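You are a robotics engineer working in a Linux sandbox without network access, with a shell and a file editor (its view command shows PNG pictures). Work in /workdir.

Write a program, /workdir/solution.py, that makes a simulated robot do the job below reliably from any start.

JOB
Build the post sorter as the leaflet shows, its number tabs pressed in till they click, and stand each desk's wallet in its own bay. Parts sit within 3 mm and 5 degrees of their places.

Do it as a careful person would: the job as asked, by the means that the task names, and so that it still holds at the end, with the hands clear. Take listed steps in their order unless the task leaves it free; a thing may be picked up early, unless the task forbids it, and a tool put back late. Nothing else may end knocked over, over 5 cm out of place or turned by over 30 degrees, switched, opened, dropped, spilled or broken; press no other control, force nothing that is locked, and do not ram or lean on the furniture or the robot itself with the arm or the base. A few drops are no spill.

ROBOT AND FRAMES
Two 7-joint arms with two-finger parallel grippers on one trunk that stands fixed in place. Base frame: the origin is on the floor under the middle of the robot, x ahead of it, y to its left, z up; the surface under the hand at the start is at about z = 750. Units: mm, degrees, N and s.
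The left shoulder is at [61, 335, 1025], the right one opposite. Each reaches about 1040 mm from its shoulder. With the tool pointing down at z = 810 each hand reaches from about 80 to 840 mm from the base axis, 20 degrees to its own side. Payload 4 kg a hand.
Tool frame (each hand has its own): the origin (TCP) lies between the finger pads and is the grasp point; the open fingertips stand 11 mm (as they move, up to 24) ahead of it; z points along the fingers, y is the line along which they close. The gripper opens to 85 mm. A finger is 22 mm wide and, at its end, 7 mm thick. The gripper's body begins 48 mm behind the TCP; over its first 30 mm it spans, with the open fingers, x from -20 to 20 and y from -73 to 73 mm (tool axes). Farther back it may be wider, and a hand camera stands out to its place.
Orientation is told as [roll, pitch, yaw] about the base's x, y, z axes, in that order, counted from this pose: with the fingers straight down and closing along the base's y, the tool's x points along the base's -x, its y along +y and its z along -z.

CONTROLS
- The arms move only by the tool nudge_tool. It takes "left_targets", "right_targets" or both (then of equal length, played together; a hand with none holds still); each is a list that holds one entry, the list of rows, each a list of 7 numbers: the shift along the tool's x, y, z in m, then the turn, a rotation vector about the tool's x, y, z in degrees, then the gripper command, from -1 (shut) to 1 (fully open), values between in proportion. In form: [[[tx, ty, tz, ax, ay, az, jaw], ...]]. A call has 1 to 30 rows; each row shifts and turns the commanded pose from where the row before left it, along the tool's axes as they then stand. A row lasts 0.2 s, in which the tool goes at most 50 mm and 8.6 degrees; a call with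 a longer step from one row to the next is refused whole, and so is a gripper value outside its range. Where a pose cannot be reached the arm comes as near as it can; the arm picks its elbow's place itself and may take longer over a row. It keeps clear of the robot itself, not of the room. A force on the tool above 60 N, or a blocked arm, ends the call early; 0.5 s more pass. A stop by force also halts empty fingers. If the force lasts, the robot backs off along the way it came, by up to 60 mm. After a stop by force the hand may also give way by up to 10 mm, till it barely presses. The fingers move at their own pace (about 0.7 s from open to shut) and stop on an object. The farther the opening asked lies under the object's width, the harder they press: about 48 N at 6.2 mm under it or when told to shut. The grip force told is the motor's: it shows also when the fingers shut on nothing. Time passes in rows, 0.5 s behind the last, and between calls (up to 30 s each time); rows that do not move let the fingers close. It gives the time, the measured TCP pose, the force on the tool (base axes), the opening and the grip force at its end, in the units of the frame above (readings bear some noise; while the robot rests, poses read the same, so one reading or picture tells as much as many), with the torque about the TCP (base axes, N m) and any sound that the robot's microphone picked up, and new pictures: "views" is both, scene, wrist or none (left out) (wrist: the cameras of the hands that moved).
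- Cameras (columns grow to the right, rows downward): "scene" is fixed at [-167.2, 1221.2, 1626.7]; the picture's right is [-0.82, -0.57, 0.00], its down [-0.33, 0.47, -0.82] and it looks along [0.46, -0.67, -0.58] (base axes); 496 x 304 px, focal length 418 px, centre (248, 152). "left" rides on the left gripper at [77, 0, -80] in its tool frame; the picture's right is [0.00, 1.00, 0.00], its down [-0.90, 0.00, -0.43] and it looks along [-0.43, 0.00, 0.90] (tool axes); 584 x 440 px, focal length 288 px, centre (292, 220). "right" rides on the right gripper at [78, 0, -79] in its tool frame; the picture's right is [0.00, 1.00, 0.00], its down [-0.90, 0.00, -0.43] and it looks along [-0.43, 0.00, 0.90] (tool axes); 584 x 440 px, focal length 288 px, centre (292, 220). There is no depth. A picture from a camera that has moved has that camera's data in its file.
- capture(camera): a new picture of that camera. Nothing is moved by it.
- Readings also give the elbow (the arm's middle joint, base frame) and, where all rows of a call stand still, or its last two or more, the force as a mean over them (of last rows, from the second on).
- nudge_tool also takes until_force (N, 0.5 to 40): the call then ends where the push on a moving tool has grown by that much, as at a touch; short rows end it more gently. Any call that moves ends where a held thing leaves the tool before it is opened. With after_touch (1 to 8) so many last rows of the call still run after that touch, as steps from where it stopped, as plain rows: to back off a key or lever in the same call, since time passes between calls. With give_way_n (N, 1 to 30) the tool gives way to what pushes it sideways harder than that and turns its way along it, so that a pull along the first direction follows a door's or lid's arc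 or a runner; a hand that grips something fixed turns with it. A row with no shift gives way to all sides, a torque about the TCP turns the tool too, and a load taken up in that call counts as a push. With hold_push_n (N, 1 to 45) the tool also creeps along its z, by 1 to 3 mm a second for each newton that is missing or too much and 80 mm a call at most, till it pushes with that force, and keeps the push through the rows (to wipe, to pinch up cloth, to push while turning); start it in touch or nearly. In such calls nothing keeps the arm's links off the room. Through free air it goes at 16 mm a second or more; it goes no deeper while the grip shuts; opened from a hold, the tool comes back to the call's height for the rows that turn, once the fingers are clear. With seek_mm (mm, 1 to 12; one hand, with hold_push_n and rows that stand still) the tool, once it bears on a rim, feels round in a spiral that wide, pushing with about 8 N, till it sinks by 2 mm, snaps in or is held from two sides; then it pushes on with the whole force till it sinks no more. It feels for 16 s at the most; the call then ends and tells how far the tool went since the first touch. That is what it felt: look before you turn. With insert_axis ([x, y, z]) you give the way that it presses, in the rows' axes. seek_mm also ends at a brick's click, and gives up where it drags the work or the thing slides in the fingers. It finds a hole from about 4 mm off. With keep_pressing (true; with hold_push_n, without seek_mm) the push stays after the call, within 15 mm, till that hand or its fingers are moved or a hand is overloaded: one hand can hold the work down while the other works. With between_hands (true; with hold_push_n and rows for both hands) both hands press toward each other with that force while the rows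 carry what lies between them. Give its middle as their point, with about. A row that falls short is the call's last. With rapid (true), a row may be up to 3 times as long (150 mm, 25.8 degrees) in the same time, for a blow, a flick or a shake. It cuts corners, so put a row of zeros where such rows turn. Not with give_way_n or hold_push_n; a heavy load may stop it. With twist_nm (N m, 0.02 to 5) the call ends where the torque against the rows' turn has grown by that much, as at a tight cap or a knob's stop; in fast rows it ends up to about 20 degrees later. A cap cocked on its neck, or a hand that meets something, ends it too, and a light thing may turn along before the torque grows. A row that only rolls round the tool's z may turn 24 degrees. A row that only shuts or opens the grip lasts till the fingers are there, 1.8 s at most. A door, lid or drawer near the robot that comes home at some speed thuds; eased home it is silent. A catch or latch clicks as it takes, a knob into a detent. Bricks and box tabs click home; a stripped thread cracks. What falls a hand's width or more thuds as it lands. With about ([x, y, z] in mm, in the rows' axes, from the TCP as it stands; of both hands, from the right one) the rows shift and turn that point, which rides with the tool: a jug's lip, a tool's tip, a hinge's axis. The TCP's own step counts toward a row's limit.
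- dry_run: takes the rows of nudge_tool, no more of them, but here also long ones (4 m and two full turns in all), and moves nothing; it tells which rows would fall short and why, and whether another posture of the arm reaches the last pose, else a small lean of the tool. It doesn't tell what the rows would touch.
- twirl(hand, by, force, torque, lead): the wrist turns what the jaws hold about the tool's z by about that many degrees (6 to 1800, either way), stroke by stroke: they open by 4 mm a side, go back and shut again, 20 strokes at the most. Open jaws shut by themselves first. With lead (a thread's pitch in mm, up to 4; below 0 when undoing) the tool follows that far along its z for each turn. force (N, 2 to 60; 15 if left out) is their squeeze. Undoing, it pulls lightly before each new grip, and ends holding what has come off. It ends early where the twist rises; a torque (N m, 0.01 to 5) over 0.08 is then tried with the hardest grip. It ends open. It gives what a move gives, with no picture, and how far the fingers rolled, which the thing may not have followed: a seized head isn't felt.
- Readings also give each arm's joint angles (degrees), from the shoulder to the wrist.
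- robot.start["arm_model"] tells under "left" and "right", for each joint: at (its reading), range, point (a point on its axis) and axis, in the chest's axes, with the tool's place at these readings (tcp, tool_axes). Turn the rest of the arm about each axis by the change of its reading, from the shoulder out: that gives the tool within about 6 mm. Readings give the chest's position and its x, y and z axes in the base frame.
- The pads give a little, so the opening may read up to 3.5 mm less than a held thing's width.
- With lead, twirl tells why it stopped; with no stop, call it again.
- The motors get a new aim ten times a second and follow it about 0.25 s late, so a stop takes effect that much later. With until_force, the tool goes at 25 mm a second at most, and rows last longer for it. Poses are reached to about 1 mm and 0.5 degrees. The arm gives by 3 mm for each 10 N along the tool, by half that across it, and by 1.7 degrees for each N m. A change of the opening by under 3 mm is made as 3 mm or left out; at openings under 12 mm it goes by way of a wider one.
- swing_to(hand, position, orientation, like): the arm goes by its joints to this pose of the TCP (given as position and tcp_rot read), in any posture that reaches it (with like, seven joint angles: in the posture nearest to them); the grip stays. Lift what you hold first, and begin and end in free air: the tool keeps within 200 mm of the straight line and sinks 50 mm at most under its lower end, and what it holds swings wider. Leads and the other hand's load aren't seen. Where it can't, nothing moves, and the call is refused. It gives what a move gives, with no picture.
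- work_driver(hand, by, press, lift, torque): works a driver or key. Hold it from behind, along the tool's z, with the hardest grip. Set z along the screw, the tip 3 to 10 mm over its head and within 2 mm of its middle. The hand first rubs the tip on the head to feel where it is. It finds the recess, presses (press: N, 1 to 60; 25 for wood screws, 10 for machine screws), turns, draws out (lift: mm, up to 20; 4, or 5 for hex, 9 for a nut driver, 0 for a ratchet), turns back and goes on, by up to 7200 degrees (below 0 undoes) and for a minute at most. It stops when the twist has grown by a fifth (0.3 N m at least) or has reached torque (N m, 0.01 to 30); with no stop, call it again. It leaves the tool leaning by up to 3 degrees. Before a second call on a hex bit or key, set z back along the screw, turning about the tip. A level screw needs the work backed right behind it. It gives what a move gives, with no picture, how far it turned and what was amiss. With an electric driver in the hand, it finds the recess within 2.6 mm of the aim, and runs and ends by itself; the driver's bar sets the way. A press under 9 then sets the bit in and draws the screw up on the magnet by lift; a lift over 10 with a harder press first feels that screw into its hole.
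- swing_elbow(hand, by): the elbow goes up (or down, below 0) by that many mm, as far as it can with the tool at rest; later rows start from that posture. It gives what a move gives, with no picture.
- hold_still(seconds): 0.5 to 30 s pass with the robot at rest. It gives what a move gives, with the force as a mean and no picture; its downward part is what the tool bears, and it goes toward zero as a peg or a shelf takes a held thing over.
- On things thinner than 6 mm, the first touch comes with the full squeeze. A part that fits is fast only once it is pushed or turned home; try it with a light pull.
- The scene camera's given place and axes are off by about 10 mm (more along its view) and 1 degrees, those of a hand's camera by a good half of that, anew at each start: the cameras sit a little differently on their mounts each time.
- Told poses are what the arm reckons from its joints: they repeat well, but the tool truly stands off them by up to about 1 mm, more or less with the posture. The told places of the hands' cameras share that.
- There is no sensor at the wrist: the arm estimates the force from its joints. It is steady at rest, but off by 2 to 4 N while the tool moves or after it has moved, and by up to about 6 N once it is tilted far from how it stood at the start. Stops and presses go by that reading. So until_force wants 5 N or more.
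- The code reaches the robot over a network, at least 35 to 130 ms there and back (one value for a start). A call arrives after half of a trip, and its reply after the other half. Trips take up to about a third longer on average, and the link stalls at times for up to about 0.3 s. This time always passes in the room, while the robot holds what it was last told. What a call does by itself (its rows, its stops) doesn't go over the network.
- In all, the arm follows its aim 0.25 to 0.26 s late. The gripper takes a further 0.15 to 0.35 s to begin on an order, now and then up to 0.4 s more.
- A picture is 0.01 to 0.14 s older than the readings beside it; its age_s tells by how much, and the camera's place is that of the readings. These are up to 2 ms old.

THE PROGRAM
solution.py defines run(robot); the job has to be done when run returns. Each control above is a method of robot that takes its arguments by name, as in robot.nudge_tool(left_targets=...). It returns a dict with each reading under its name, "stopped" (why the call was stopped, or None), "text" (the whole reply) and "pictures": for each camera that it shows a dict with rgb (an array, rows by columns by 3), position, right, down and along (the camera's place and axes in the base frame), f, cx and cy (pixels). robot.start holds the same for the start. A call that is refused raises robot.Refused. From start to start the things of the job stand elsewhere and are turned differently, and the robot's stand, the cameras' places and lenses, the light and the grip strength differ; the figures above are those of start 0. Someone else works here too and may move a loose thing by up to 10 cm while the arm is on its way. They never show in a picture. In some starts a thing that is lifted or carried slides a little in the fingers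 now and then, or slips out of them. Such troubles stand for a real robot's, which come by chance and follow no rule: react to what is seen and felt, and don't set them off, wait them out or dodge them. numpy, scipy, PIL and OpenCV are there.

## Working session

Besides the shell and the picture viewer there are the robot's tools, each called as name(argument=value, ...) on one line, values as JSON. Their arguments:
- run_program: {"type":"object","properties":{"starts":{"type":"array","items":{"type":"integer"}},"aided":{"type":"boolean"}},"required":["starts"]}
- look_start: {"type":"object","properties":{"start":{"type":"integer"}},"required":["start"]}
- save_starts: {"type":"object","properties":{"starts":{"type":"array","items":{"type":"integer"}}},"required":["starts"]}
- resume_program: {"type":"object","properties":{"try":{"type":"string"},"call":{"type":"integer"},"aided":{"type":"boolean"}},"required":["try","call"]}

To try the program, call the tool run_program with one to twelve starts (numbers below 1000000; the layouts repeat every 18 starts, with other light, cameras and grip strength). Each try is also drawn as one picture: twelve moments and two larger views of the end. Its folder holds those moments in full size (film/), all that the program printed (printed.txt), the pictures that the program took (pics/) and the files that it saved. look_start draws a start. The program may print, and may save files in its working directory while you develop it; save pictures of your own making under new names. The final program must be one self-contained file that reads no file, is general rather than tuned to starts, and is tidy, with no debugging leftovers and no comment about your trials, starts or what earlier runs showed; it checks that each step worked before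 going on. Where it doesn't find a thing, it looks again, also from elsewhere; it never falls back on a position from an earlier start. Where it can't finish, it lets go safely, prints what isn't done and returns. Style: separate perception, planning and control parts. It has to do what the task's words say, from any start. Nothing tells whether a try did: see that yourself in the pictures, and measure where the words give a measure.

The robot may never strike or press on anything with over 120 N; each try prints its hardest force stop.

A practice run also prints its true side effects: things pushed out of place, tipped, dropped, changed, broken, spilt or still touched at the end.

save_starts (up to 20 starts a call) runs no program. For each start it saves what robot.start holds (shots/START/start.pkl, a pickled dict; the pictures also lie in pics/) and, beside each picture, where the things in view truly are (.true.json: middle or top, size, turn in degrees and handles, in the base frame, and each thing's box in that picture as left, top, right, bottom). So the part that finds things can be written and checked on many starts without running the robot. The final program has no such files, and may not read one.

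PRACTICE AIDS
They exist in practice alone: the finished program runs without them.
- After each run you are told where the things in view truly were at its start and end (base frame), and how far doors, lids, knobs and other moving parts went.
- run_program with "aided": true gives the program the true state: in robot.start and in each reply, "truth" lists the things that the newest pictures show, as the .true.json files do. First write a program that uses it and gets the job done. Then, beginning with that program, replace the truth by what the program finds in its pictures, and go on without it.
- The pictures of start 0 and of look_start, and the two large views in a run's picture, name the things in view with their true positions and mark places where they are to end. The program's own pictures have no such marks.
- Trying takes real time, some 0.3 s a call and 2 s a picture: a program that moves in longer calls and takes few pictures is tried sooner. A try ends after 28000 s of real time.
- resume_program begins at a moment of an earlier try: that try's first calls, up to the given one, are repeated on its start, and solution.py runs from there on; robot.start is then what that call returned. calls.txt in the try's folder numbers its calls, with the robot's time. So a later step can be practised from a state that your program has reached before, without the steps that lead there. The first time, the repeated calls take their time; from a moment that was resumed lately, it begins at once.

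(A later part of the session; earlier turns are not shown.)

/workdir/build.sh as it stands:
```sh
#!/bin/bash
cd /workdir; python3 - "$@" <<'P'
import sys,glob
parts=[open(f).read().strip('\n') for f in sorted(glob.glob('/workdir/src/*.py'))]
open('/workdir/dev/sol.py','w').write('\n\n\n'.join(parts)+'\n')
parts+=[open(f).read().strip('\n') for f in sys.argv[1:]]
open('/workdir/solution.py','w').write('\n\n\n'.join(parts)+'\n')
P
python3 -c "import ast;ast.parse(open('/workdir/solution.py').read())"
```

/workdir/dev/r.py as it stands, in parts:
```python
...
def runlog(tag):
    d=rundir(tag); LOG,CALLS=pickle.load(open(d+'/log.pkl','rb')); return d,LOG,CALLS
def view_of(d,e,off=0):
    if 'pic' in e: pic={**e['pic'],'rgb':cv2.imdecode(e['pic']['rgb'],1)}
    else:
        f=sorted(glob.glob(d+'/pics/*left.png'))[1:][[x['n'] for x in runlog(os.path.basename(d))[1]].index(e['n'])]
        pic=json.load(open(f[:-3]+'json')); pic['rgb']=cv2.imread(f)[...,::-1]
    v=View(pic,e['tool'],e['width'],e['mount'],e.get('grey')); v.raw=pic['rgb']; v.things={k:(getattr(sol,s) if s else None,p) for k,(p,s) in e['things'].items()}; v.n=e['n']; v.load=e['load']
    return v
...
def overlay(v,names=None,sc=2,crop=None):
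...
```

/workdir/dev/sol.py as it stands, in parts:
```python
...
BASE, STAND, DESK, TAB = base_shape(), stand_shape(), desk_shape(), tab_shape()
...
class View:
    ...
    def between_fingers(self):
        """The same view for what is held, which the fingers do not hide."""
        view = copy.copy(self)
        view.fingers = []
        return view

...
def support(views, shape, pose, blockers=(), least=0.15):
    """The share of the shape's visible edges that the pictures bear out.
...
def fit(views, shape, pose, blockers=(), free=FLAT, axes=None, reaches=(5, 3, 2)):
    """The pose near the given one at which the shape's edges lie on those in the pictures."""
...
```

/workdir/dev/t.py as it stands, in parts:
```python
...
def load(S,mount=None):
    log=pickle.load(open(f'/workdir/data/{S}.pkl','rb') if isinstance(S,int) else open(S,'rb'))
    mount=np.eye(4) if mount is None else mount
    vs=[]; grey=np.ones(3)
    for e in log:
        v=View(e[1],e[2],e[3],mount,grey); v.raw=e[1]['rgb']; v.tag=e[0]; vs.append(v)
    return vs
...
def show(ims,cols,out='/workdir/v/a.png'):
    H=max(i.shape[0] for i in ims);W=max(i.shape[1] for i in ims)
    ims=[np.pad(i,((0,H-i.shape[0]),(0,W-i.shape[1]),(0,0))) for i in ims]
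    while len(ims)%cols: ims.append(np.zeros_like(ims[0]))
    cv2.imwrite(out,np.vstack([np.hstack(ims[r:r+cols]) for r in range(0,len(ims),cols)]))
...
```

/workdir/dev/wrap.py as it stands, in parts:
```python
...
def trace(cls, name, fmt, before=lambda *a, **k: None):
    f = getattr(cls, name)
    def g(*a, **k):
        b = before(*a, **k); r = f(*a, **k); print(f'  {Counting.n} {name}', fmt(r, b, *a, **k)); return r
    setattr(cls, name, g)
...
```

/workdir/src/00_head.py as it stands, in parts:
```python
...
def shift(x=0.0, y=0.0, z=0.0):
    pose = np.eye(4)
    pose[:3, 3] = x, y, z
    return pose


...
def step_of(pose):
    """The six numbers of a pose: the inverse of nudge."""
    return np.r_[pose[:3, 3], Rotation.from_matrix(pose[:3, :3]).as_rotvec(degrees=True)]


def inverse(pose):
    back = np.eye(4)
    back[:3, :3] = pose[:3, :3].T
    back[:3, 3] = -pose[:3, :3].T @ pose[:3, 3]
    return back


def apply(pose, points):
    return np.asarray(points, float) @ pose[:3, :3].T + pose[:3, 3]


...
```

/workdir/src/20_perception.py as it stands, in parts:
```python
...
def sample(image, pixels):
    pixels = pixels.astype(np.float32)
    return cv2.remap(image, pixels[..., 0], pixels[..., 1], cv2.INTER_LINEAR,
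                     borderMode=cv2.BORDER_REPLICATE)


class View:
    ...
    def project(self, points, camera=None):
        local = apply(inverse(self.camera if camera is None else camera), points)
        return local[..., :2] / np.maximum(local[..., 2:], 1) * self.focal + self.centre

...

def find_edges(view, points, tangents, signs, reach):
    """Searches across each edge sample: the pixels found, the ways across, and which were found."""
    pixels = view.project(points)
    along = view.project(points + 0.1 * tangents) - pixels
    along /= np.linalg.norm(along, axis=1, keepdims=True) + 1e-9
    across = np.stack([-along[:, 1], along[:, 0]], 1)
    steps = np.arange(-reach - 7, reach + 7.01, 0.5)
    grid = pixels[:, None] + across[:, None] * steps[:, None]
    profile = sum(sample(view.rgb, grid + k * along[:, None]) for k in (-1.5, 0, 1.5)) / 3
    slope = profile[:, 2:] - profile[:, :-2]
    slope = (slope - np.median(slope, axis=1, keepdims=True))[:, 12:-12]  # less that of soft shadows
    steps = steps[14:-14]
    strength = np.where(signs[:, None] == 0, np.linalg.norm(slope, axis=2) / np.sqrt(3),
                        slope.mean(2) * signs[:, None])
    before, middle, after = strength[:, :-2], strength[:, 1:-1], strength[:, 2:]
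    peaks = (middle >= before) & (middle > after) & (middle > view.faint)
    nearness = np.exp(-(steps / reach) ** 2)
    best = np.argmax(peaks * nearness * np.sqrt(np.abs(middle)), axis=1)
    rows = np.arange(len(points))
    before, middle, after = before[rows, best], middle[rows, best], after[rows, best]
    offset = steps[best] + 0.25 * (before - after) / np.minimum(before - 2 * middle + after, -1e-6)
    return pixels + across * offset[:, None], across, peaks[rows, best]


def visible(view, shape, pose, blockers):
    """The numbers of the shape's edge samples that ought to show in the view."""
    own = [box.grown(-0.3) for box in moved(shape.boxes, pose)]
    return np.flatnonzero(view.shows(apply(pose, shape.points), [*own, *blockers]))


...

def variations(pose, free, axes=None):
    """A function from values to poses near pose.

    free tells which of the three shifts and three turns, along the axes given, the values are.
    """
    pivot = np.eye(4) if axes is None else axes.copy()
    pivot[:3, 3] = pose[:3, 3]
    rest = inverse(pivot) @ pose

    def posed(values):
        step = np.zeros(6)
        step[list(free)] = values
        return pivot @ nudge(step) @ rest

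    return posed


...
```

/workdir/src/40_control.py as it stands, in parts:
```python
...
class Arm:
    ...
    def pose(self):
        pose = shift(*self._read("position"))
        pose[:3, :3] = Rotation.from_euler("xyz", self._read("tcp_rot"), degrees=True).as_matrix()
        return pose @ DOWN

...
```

```bash
cd /workdir/dev && cat > c.py <<'P'
from r import *
d,LOG,C=runlog(sys.argv[1])
for n,name,k,r in C:
    if int(sys.argv[2])<=n<=int(sys.argv[3]) and name!='capture':
        h='right' if 'right_targets' in k or k.get('hand')=='right' else 'left'
        rows=k.get(h+'_targets',[[[0]*7]])[0]
        print(n,h[0],len(rows),(np.sum(rows,0)[:3]*1000).round(1),k.get('until_force',''),r[h+'_position'],r[h+'_tcp_rot'],'F',r[h+'_wrist_force'],'M',r[h+'_moment'],'w',r[h+'_width'],r[h+'_finger_force'],(r['stopped'] or '')[:70],r.get('heard',''))
P
python3 c.py 018_start0 111 119; python3 c.py 018_start0 129 133;  python3 r.py 018_start0 3 1.1 divider 117 144 164 125 137 172
```

```text
111 l 15 [ 0.3 -0.1 50.3] 9 [541.8, 657.9, 853.4] [-0.1, -0.4, 161.0] F [-1.8, -0.2, 1.0] M [0.07, -0.24, -0.18] w 18.8 0.0  
112 l 1 [0. 0. 0.]  [541.8, 658.0, 853.2] [-0.1, -0.4, 161.0] F [-1.6, 0.1, 1.1] M [0.12, -0.24, -0.18] w 4.0 43.9  
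113 l 6 [   0.     0.  -136.8]  [542.2, 657.7, 990.8] [-0.1, -0.4, 160.9] F [1.6, -1.4, -1.4] M [0.15, 0.25, -0.17] w 4.0 43.5  
114 l 10 [ 21.1 308.3   0.4]  [491.1, 352.1, 990.3] [-0.3, -0.4, 173.9] F [0.0, -1.0, -0.1] M [0.13, 0.12, -0.14] w 4.0 44.3  
115 l 3 [  1.1  -0.2 105.2]  [491.9, 352.6, 884.8] [-0.3, -0.5, 173.9] F [-0.2, -1.2, -0.4] M [0.21, 0.07, 0.01] w 4.0 43.7  
116 l 1 [0. 0. 0.]  [491.0, 352.7, 884.6] [-0.3, -0.5, 173.9] F [-1.3, -0.3, -0.3] M [0.08, -0.13, 0.01] w 4.0 43.6  
118 l 1 [-0.2 -0.6  0. ]  [491.1, 353.7, 884.3] [-0.1, -3.9, 173.9] F [-2.4, -0.2, -2.1] M [0.1, -0.2, -0.08] w 4.0 44.2  
119 l 10 [ 2.4  0.2 30.7] 18 [492.5, 353.3, 863.3] [0.1, -4.1, 174.0] F [0.0, -0.1, 2.0] M [-0.11, 0.3, -0.08] w 4.0 44.7 stopped in row 10 (left hand): the force on the tool changed by as muc 
129 l 15 [-0.1  0.  49.8] 9 [521.3, 596.1, 852.6] [0.1, -0.1, 161.2] F [-0.8, -0.1, 0.9] M [-0.05, -0.08, -0.13] w 19.9 0.1  
130 l 1 [0. 0. 0.]  [521.3, 596.1, 853.8] [0.1, -0.1, 160.7] F [-1.9, -0.3, 1.8] M [0.05, -0.13, -0.08] w 4.0 43.9  
131 l 6 [   0.     0.  -136.8]  [520.7, 595.9, 982.2] [0.1, 0.0, 160.6] F [0.3, -1.1, 0.8] M [0.25, 0.11, 0.0] w 0.0 38.4 stopped in row 6 (left hand): the held thing left the tool; the comman 
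132 l 1 [0. 0. 0.]  [520.7, 595.8, 982.2] [0.1, -0.1, 160.6] F [-1.1, -2.2, -0.3] M [0.31, -0.11, -0.01] w 19.9 0.0  
133 l 2 [  0.    0.1 -67.8]  [520.6, 595.3, 1050.2] [0.1, 0.0, 160.6] F [-0.2, -1.1, -1.6] M [0.31, 0.04, -0.27] w 19.9 0.0  
```

View /workdir/v/a.png

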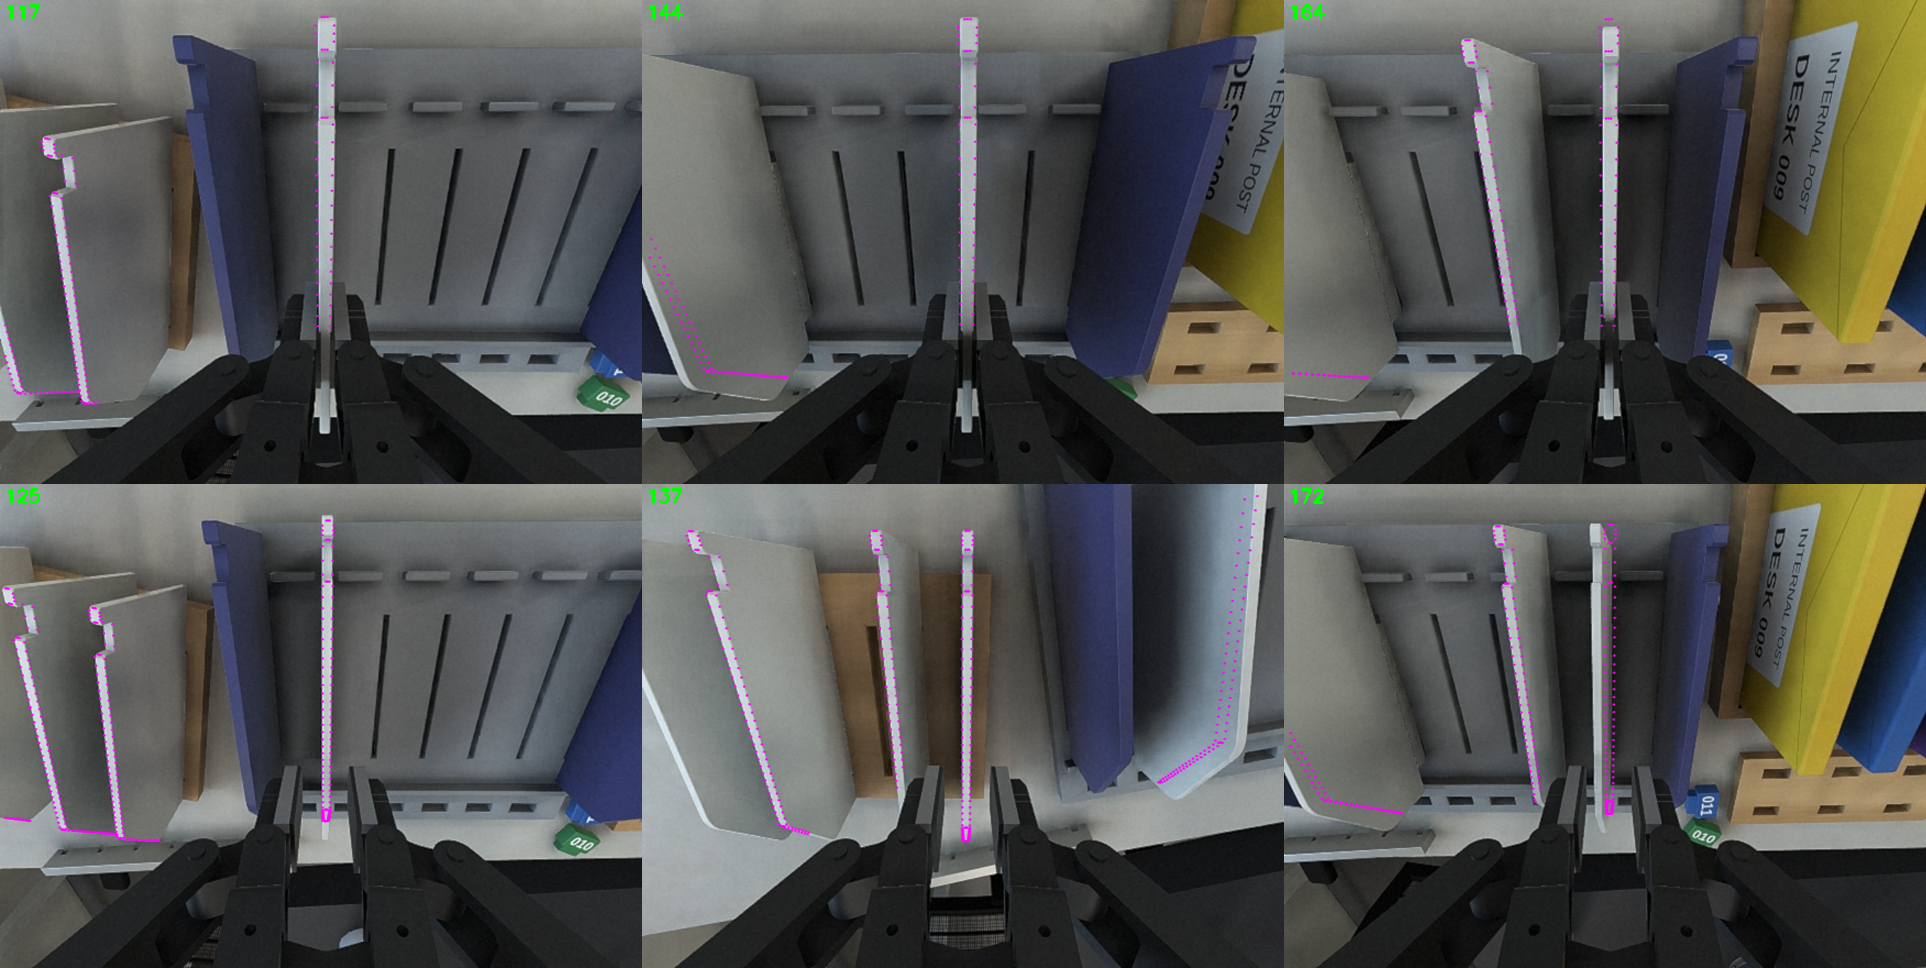

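```bash
cd /workdir
cd dev && cat > t25.py <<'P'
from r import *
for tag,ns in(('018_start0',(76,96,117,144,164)),('018_start4',(76,96,117,140,198,218))):
    d,LOG,C=runlog(tag); L={e['n']:e for e in LOG}
    for n in ns:
        v=view_of(d,L[n]).between_fingers(); sh,p=v.things[v.load]; out=f'{n} {v.load:15}'
        for free in((0,2,5),(0,1,2,5)):
            out+=' |'
            for slid in(0,4,8,12,16):
                q=fit([v],sh,shift(z=-slid)@p,(),free,p,(4,2)); st=step_of(inverse(p)@q); out+=f' {st[1]:4.1f},{st[2]:5.1f}:{support([v],sh,q):.2f}' if 1 in free else f' {st[2]:5.1f}:{support([v],sh,q):.2f}'
        print(out)
P
python3 t25.py
```

```text
76 left end wall   |  -0.3:0.90  -4.0:0.83  -6.4:0.69 -16.2:0.41 -18.1:0.41 |  0.0, -0.4:0.90  0.4, -3.9:0.73  0.7, -7.3:0.73 -0.5,-11.3:0.56 -0.4,-18.4:0.42
96 right end wall  |  -0.2:0.92  -3.3:0.84  -7.2:0.69 -13.8:0.41 -18.0:0.38 |  0.0, -0.2:0.93 -0.1, -3.3:0.76 -0.2, -7.2:0.68 -0.2,-13.6:0.56  0.2,-18.0:0.40
117 divider 1       |  -0.4:0.89  -0.9:0.83  -7.1:0.78 -12.7:0.45 -17.9:0.51 | -0.1, -0.4:0.89  0.3, -5.4:0.93  0.5, -6.9:0.78 -0.3,-13.2:0.64  0.0,-17.7:0.50
144 divider 4       |  -0.3:0.75  -3.8:0.77  -6.0:0.79 -13.0:0.66 -16.8:0.39 |  0.2, -0.1:0.93 -0.3, -4.2:0.74 -0.5, -8.1:0.72 -0.1,-12.8:0.65  0.3,-16.6:0.59
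164 divider 5       |  -3.7:0.69  -7.9:0.85  -6.5:0.64 -11.6:0.74 -15.9:0.60 | -0.0, -3.5:0.65 -0.3, -6.7:0.92 -0.3, -6.7:0.91  0.1,-11.7:0.73 -0.3,-16.3:0.76
76 left end wall   |  -0.8:0.82  -2.1:0.80  -1.1:0.82  -1.8:0.81  -6.7:0.61 | -0.3, -1.0:0.92 -0.2, -2.2:0.93 -0.3, -1.0:0.93 -0.3, -1.4:0.82  0.2,-15.2:0.52
96 right end wall  |  -1.0:0.92  -1.3:0.93  -1.3:0.84  -1.9:0.83  -5.0:0.68 | -0.1, -1.0:0.92 -0.1, -1.1:0.92 -0.1, -1.2:0.93  0.1, -4.6:0.69  0.1, -5.9:0.66
117 divider 1       |  -0.7:0.71  -3.9:0.63   8.7:0.82   0.2:0.39 -14.2:0.52 | -0.4, -1.0:0.83 -0.3, -3.6:0.75 -0.8,  9.0:0.80 -0.7,  7.4:0.70  0.2,-16.7:0.58
140 divider 2       |  -1.4:0.80   1.2:0.59  -1.4:0.82  -3.8:0.71  -6.1:0.63 |  0.1, -1.4:0.80 -0.1,  3.0:0.56  0.2, -4.2:0.70  0.2, -6.9:0.70  0.4, -9.5:0.68
198 divider 4       |  -1.1:0.88  -2.4:0.86   7.0:0.48   7.7:0.60 -13.6:0.41 | -0.1, -1.2:0.87 -0.3,  4.4:0.74 -0.5,  7.5:0.67 -0.3,  3.4:0.71  0.4,-15.6:0.54
218 divider 5       |  -1.2:0.80   4.7:0.66  -1.4:0.80   7.5:0.64 -10.0:0.70 | -0.3, -1.4:0.91 -0.3, -1.5:0.91 -0.2, -5.4:0.71 -0.6,  7.3:0.66 -0.1, -9.4:0.73
```

```bash
cd /workdir && python3 - <<'P'
p='src/20_perception.py'; s=open(p).read()
s=s.replace('''def find_edges(view, points, tangents, signs, reach):
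    """Searches across each edge sample: the pixels found, the ways across, and which were found."""
    pixels = view.project(points)
    along = view.project(points + 0.1 * tangents) - pixels
    along /= np.linalg.norm(along, axis=1, keepdims=True) + 1e-9
    across = np.stack([-along[:, 1], along[:, 0]], 1)
''','''def drawn_edges(view, points, tangents):
    """Where edge samples lie in a view, and the ways along and across them."""
    pixels = view.project(points)
    along = view.project(points + 0.1 * tangents) - pixels
    along /= np.linalg.norm(along, axis=1, keepdims=True) + 1e-9
    return pixels, along, np.stack([-along[:, 1], along[:, 0]], 1)


def find_edges(view, points, tangents, signs, reach):
    """Searches across each edge sample: the pixels found, the ways across, and which were found."""
    pixels, along, across = drawn_edges(view, points, tangents)
''')
s=s.replace('''def variations(''','''def contrast(view, shape, pose, chosen):
    """How strongly the picture changes across the chosen edge samples."""
    pixels, _, across = drawn_edges(view, apply(pose, shape.points[chosen]), shape.tangents[chosen] @ pose[:3, :3].T)
    one, other = sample(view.rgb, np.stack([pixels - 0.8 * across, pixels + 0.8 * across]))
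    return np.average(np.sqrt(np.linalg.norm(one - other, axis=1)), weights=shape.weights[chosen])


def variations(''')
open(p,'w').write(s)
P
./build.sh; cd dev; cat > t25.py <<'P'
from r import *
def hold(v,sh,p,free):
    ch=visible(v,sh,p,()); r=[]
    for slid in np.arange(-3,17):
        q=fit([v],sh,shift(z=-slid)@p,(),free,p,(3,2)); r.append((contrast(v,sh,q,ch),slid,q))
    return r
for tag,ns in(('018_start0',(76,96,117,144,164)),('018_start4',(76,96,117,140,198,218)),('017',(88,))):
    d,LOG,C=runlog(tag); L={e['n']:e for e in LOG}
    for n in ns:
        v=view_of(d,L[n]).between_fingers(); sh,p=v.things[v.load]
        for free in(((0,5),(0,1,5)) if sh is not TAB else((1,),(0,1))):
            r=hold(v,sh,p,free); b=max(r,key=lambda x:x[0]); print(f'{n} {v.load[:9]:9}',b[1],step_of(inverse(p)@b[2])[:2].round(1),' '.join(f'{x[0]:.1f}' for x in r))
P
python3 t25.py
```

```text
76 left end  0 [0.2 0. ] 3.5 3.7 4.4 5.9 5.3 5.0 4.5 4.4 4.1 4.0 3.8 3.6 3.3 3.1 3.1 3.0 3.0 3.0 3.0 3.0
76 left end  0 [ 0.2 -0. ] 4.3 4.7 4.9 5.9 5.5 5.3 4.8 4.4 4.2 4.3 4.0 3.9 3.8 3.6 3.5 3.4 3.2 3.1 3.0 3.0
96 right end 0 [ 0.5 -0. ] 3.9 4.2 5.2 6.6 5.9 5.5 5.2 4.8 4.6 4.2 4.0 4.0 4.1 4.1 3.8 3.7 3.6 3.5 3.5 3.4
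96 right end 0 [0.5 0. ] 5.0 5.1 5.5 6.6 6.0 5.6 5.5 4.8 5.0 4.8 4.1 4.0 4.1 4.0 4.0 3.9 3.8 3.7 3.6 3.4
117 divider 1 0 [0.4 0. ] 6.1 6.3 7.0 9.0 8.4 7.9 7.5 7.1 6.8 6.3 6.0 5.7 5.6 5.4 5.4 4.7 4.6 5.2 5.1 5.1
117 divider 1 0 [ 0.4 -0.1] 6.1 6.9 7.6 9.1 8.4 8.0 7.6 7.0 7.2 6.7 6.5 6.3 5.6 5.4 5.5 5.7 5.0 5.4 5.2 5.0
144 divider 4 0 [0.1 0. ] 6.4 7.0 7.3 8.4 7.5 7.1 6.9 6.7 6.2 6.0 5.6 5.5 5.4 5.5 5.6 5.6 5.5 5.4 5.1 4.8
144 divider 4 0 [0.1 0.2] 6.5 7.0 7.5 8.8 7.7 7.6 6.9 6.8 6.5 6.4 6.2 5.5 5.4 5.5 5.7 5.6 5.5 5.4 5.1 4.9
164 divider 5 7 [ 0.4 -0. ] 4.8 5.0 5.3 5.5 5.7 5.8 6.1 6.2 6.4 7.9 8.2 7.5 7.6 7.3 7.1 6.9 6.6 6.4 6.1 5.8
164 divider 5 7 [ 0.4 -0.3] 5.0 5.2 5.4 5.6 5.7 5.9 6.2 7.0 7.3 8.7 9.1 7.9 7.5 7.4 7.2 7.0 6.6 6.4 6.0 6.0
76 left end  1 [-0.3  0. ] 4.3 4.7 4.9 5.4 6.4 5.8 5.7 5.5 5.4 5.2 5.2 5.1 4.8 4.8 4.6 4.5 4.4 4.2 4.0 3.7
76 left end  1 [-0.3 -0.3] 4.8 5.0 5.3 5.7 6.7 6.1 5.9 5.7 5.5 5.3 5.2 5.1 4.9 4.8 4.6 4.5 4.4 4.2 4.0 3.7
96 right end 1 [-0.3  0. ] 4.0 4.1 4.4 4.8 5.4 5.3 5.1 4.8 4.7 4.6 4.6 4.5 4.4 4.3 4.2 4.1 4.1 4.0 3.9 3.5
96 right end 1 [-0.3 -0.1] 4.3 4.2 4.5 4.8 5.4 5.3 5.1 4.8 4.7 4.7 4.7 4.7 4.6 4.4 4.4 4.3 4.3 4.3 4.0 3.8
117 divider 1 8 [-0.6 -0. ] 5.0 5.0 5.0 4.3 5.0 4.9 5.0 5.1 5.0 5.2 5.3 5.3 5.1 5.3 5.3 5.2 5.1 5.0 4.6 4.3
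117 divider 1 -1 [-0.4 -0.5] 5.1 5.6 5.7 5.1 5.6 5.5 5.5 5.5 5.3 5.4 5.4 5.4 5.1 5.3 5.3 5.2 5.1 5.0 4.6 4.4
140 divider 2 2 [-0.4 -0. ] 5.6 5.8 5.9 5.7 5.9 6.4 5.9 5.8 5.8 5.6 5.7 5.5 5.3 5.3 5.2 5.1 5.1 5.0 4.5 4.5
140 divider 2 2 [-0.4  0.1] 5.7 5.8 5.9 5.7 5.9 6.4 6.1 6.0 6.1 5.9 6.0 6.0 5.9 5.9 5.9 5.8 5.8 5.5 5.2 5.2
198 divider 4 1 [-0.2  0. ] 5.3 5.5 5.6 5.8 6.6 6.1 6.1 5.9 5.7 5.0 5.2 5.1 5.1 5.0 4.9 4.9 4.7 4.6 4.5 4.5
198 divider 4 1 [-0.2 -0.1] 5.6 5.8 5.8 5.9 6.7 6.2 6.1 5.9 5.7 5.0 5.2 5.2 5.2 5.1 5.0 5.1 4.9 4.8 4.8 4.9
218 divider 5 1 [-0.2  0. ] 5.4 5.7 5.9 5.9 6.7 6.4 6.4 6.3 4.6 5.3 5.4 5.3 5.4 5.4 5.4 5.4 5.4 5.2 5.0 5.0
218 divider 5 1 [-0.2 -0.4] 6.0 6.3 6.5 6.4 7.1 6.7 6.7 6.6 4.9 5.4 5.5 5.5 5.4 5.4 5.4 5.4 5.4 5.2 5.0 5.0
88 blue tab  1 [0. 0.] 4.0 4.5 4.7 5.0 5.1 4.7 4.1 4.0 4.0 4.0 3.9 3.8 3.8 3.8 3.8 4.1 4.6 4.7 4.4 3.8
88 blue tab  4 [2.1 0.3] 4.6 4.6 4.8 5.0 5.2 5.5 5.7 5.8 5.6 4.2 4.1 4.1 4.1 3.8 4.7 4.7 4.7 4.7 4.6 4.6
```

```bash
cd /workdir/dev && cat > t26.py <<'P'
from r import *
ims=[]
for tag,ns in(('018_start0',(117,164)),('018_start4',(76,117,140,198,218))):
    d,LOG,C=runlog(tag); L={e['n']:e for e in LOG}
    for n in ns:
        v=view_of(d,L[n]); v.fingers=[]; sh,p=v.things[v.load]; v.things={v.load:(sh,p)}
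        ims.append(np.hstack([cv2.resize(v.raw[:,262:322,::-1],None,fx=2,fy=2),overlay(v,None,2,(262,0,322,440))]))
show(ims,7)
P
python3 t26.py
```

```text
(no output)
```

View /workdir/v/a.png

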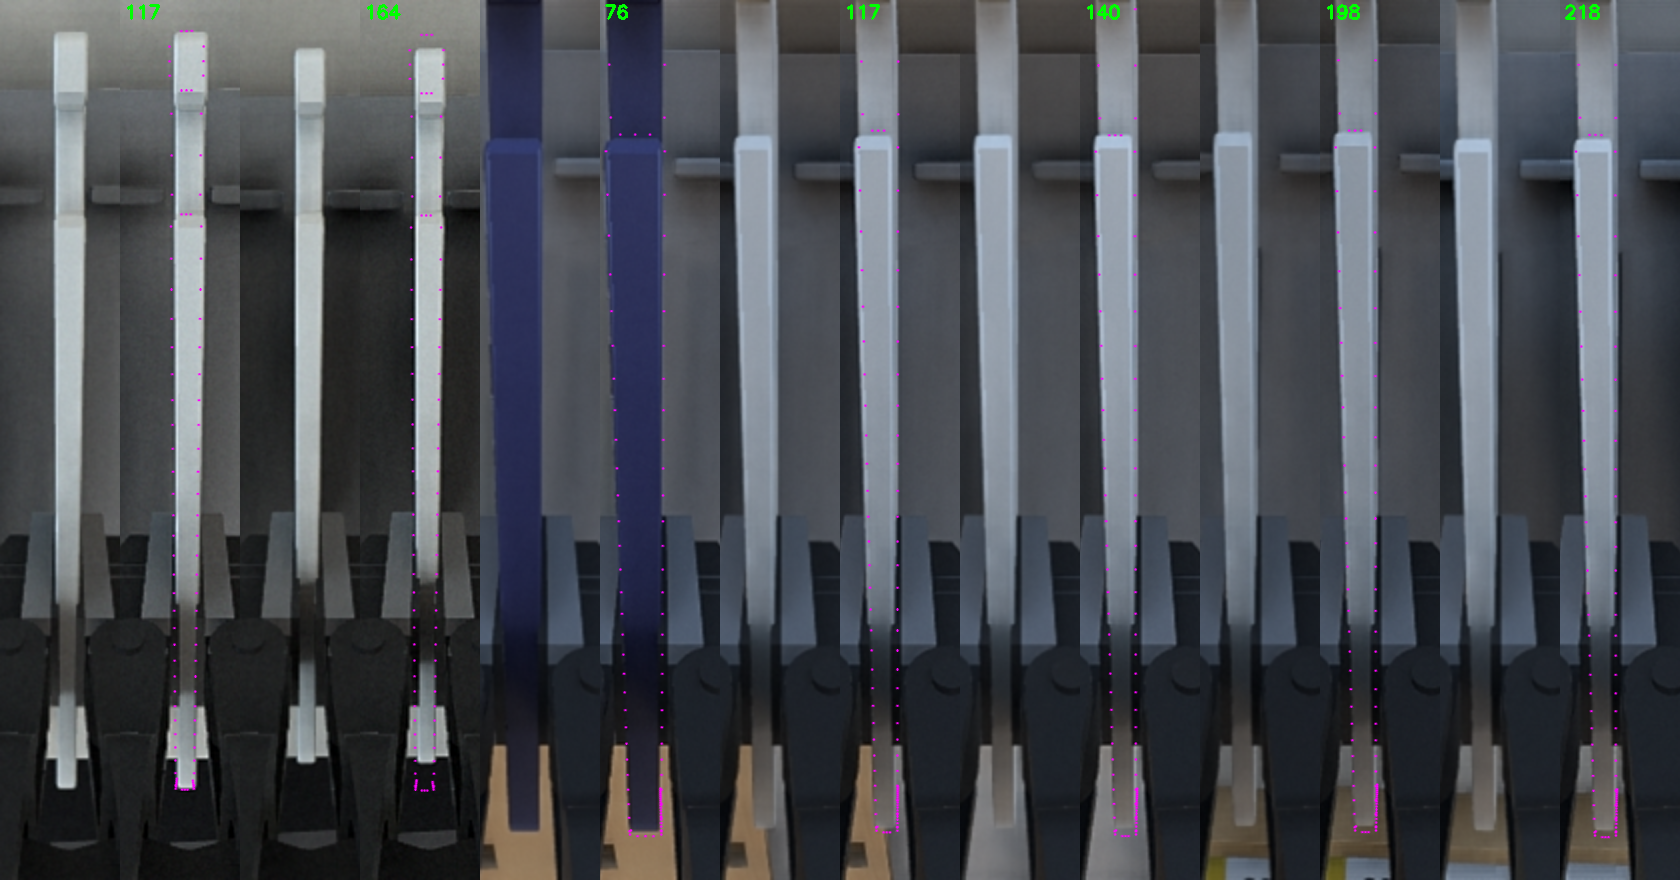

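```bash
cd /workdir && wc -l src/*.py dev/*.py && cat build.sh
```

```text
   124 src/00_head.py
   194 src/10_shapes.py
   278 src/20_perception.py
   143 src/22_tabs.py
   121 src/30_kinematics.py
   287 src/32_planning.py
   266 src/40_control.py
   172 src/45_scout.py
   187 src/50_job.py
     7 dev/c.py
    19 dev/d1.py
    23 dev/d2.py
    26 dev/d3.py
    16 dev/d4.py
    13 dev/d5.py
    14 dev/dump.py
    71 dev/ef.py
    77 dev/fake.py
    84 dev/kit0.py
     5 dev/m1.py
    14 dev/mont.py
    17 dev/plan2d.py
    35 dev/r.py
  1788 dev/sol.py
    59 dev/t.py
    10 dev/t1.py
    18 dev/t10.py
    31 dev/t11.py
    29 dev/t12.py
    30 dev/t13.py
    30 dev/t13b.py
    10 dev/t14.py
    10 dev/t15.py
    14 dev/t16.py
     8 dev/t17.py
     6 dev/t18.py
     8 dev/t19.py
    14 dev/t2.py
    14 dev/t20.py
    16 dev/t21.py
    11 dev/t22.py
    16 dev/t23.py
    19 dev/t24.py
    12 dev/t25.py
     8 dev/t26.py
    15 dev/t3.py
    50 dev/t4.py
    40 dev/t5.py
    14 dev/t6.py
    20 dev/t7.py
    13 dev/t8.py
    13 dev/t9.py
    18 dev/tile.py
    72 dev/wrap.py
    33 dev/x_survey.py
  4642 total
#!/bin/bash
cd /workdir; python3 - "$@" <<'P'
import sys,glob
parts=[open(f).read().strip('\n') for f in sorted(glob.glob('/workdir/src/*.py'))]
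open('/workdir/dev/sol.py','w').write('\n\n\n'.join(parts)+'\n')
parts+=[open(f).read().strip('\n') for f in sys.argv[1:]]
open('/workdir/solution.py','w').write('\n\n\n'.join(parts)+'\n')
P
python3 -c "import ast;ast.parse(open('/workdir/solution.py').read())"
```

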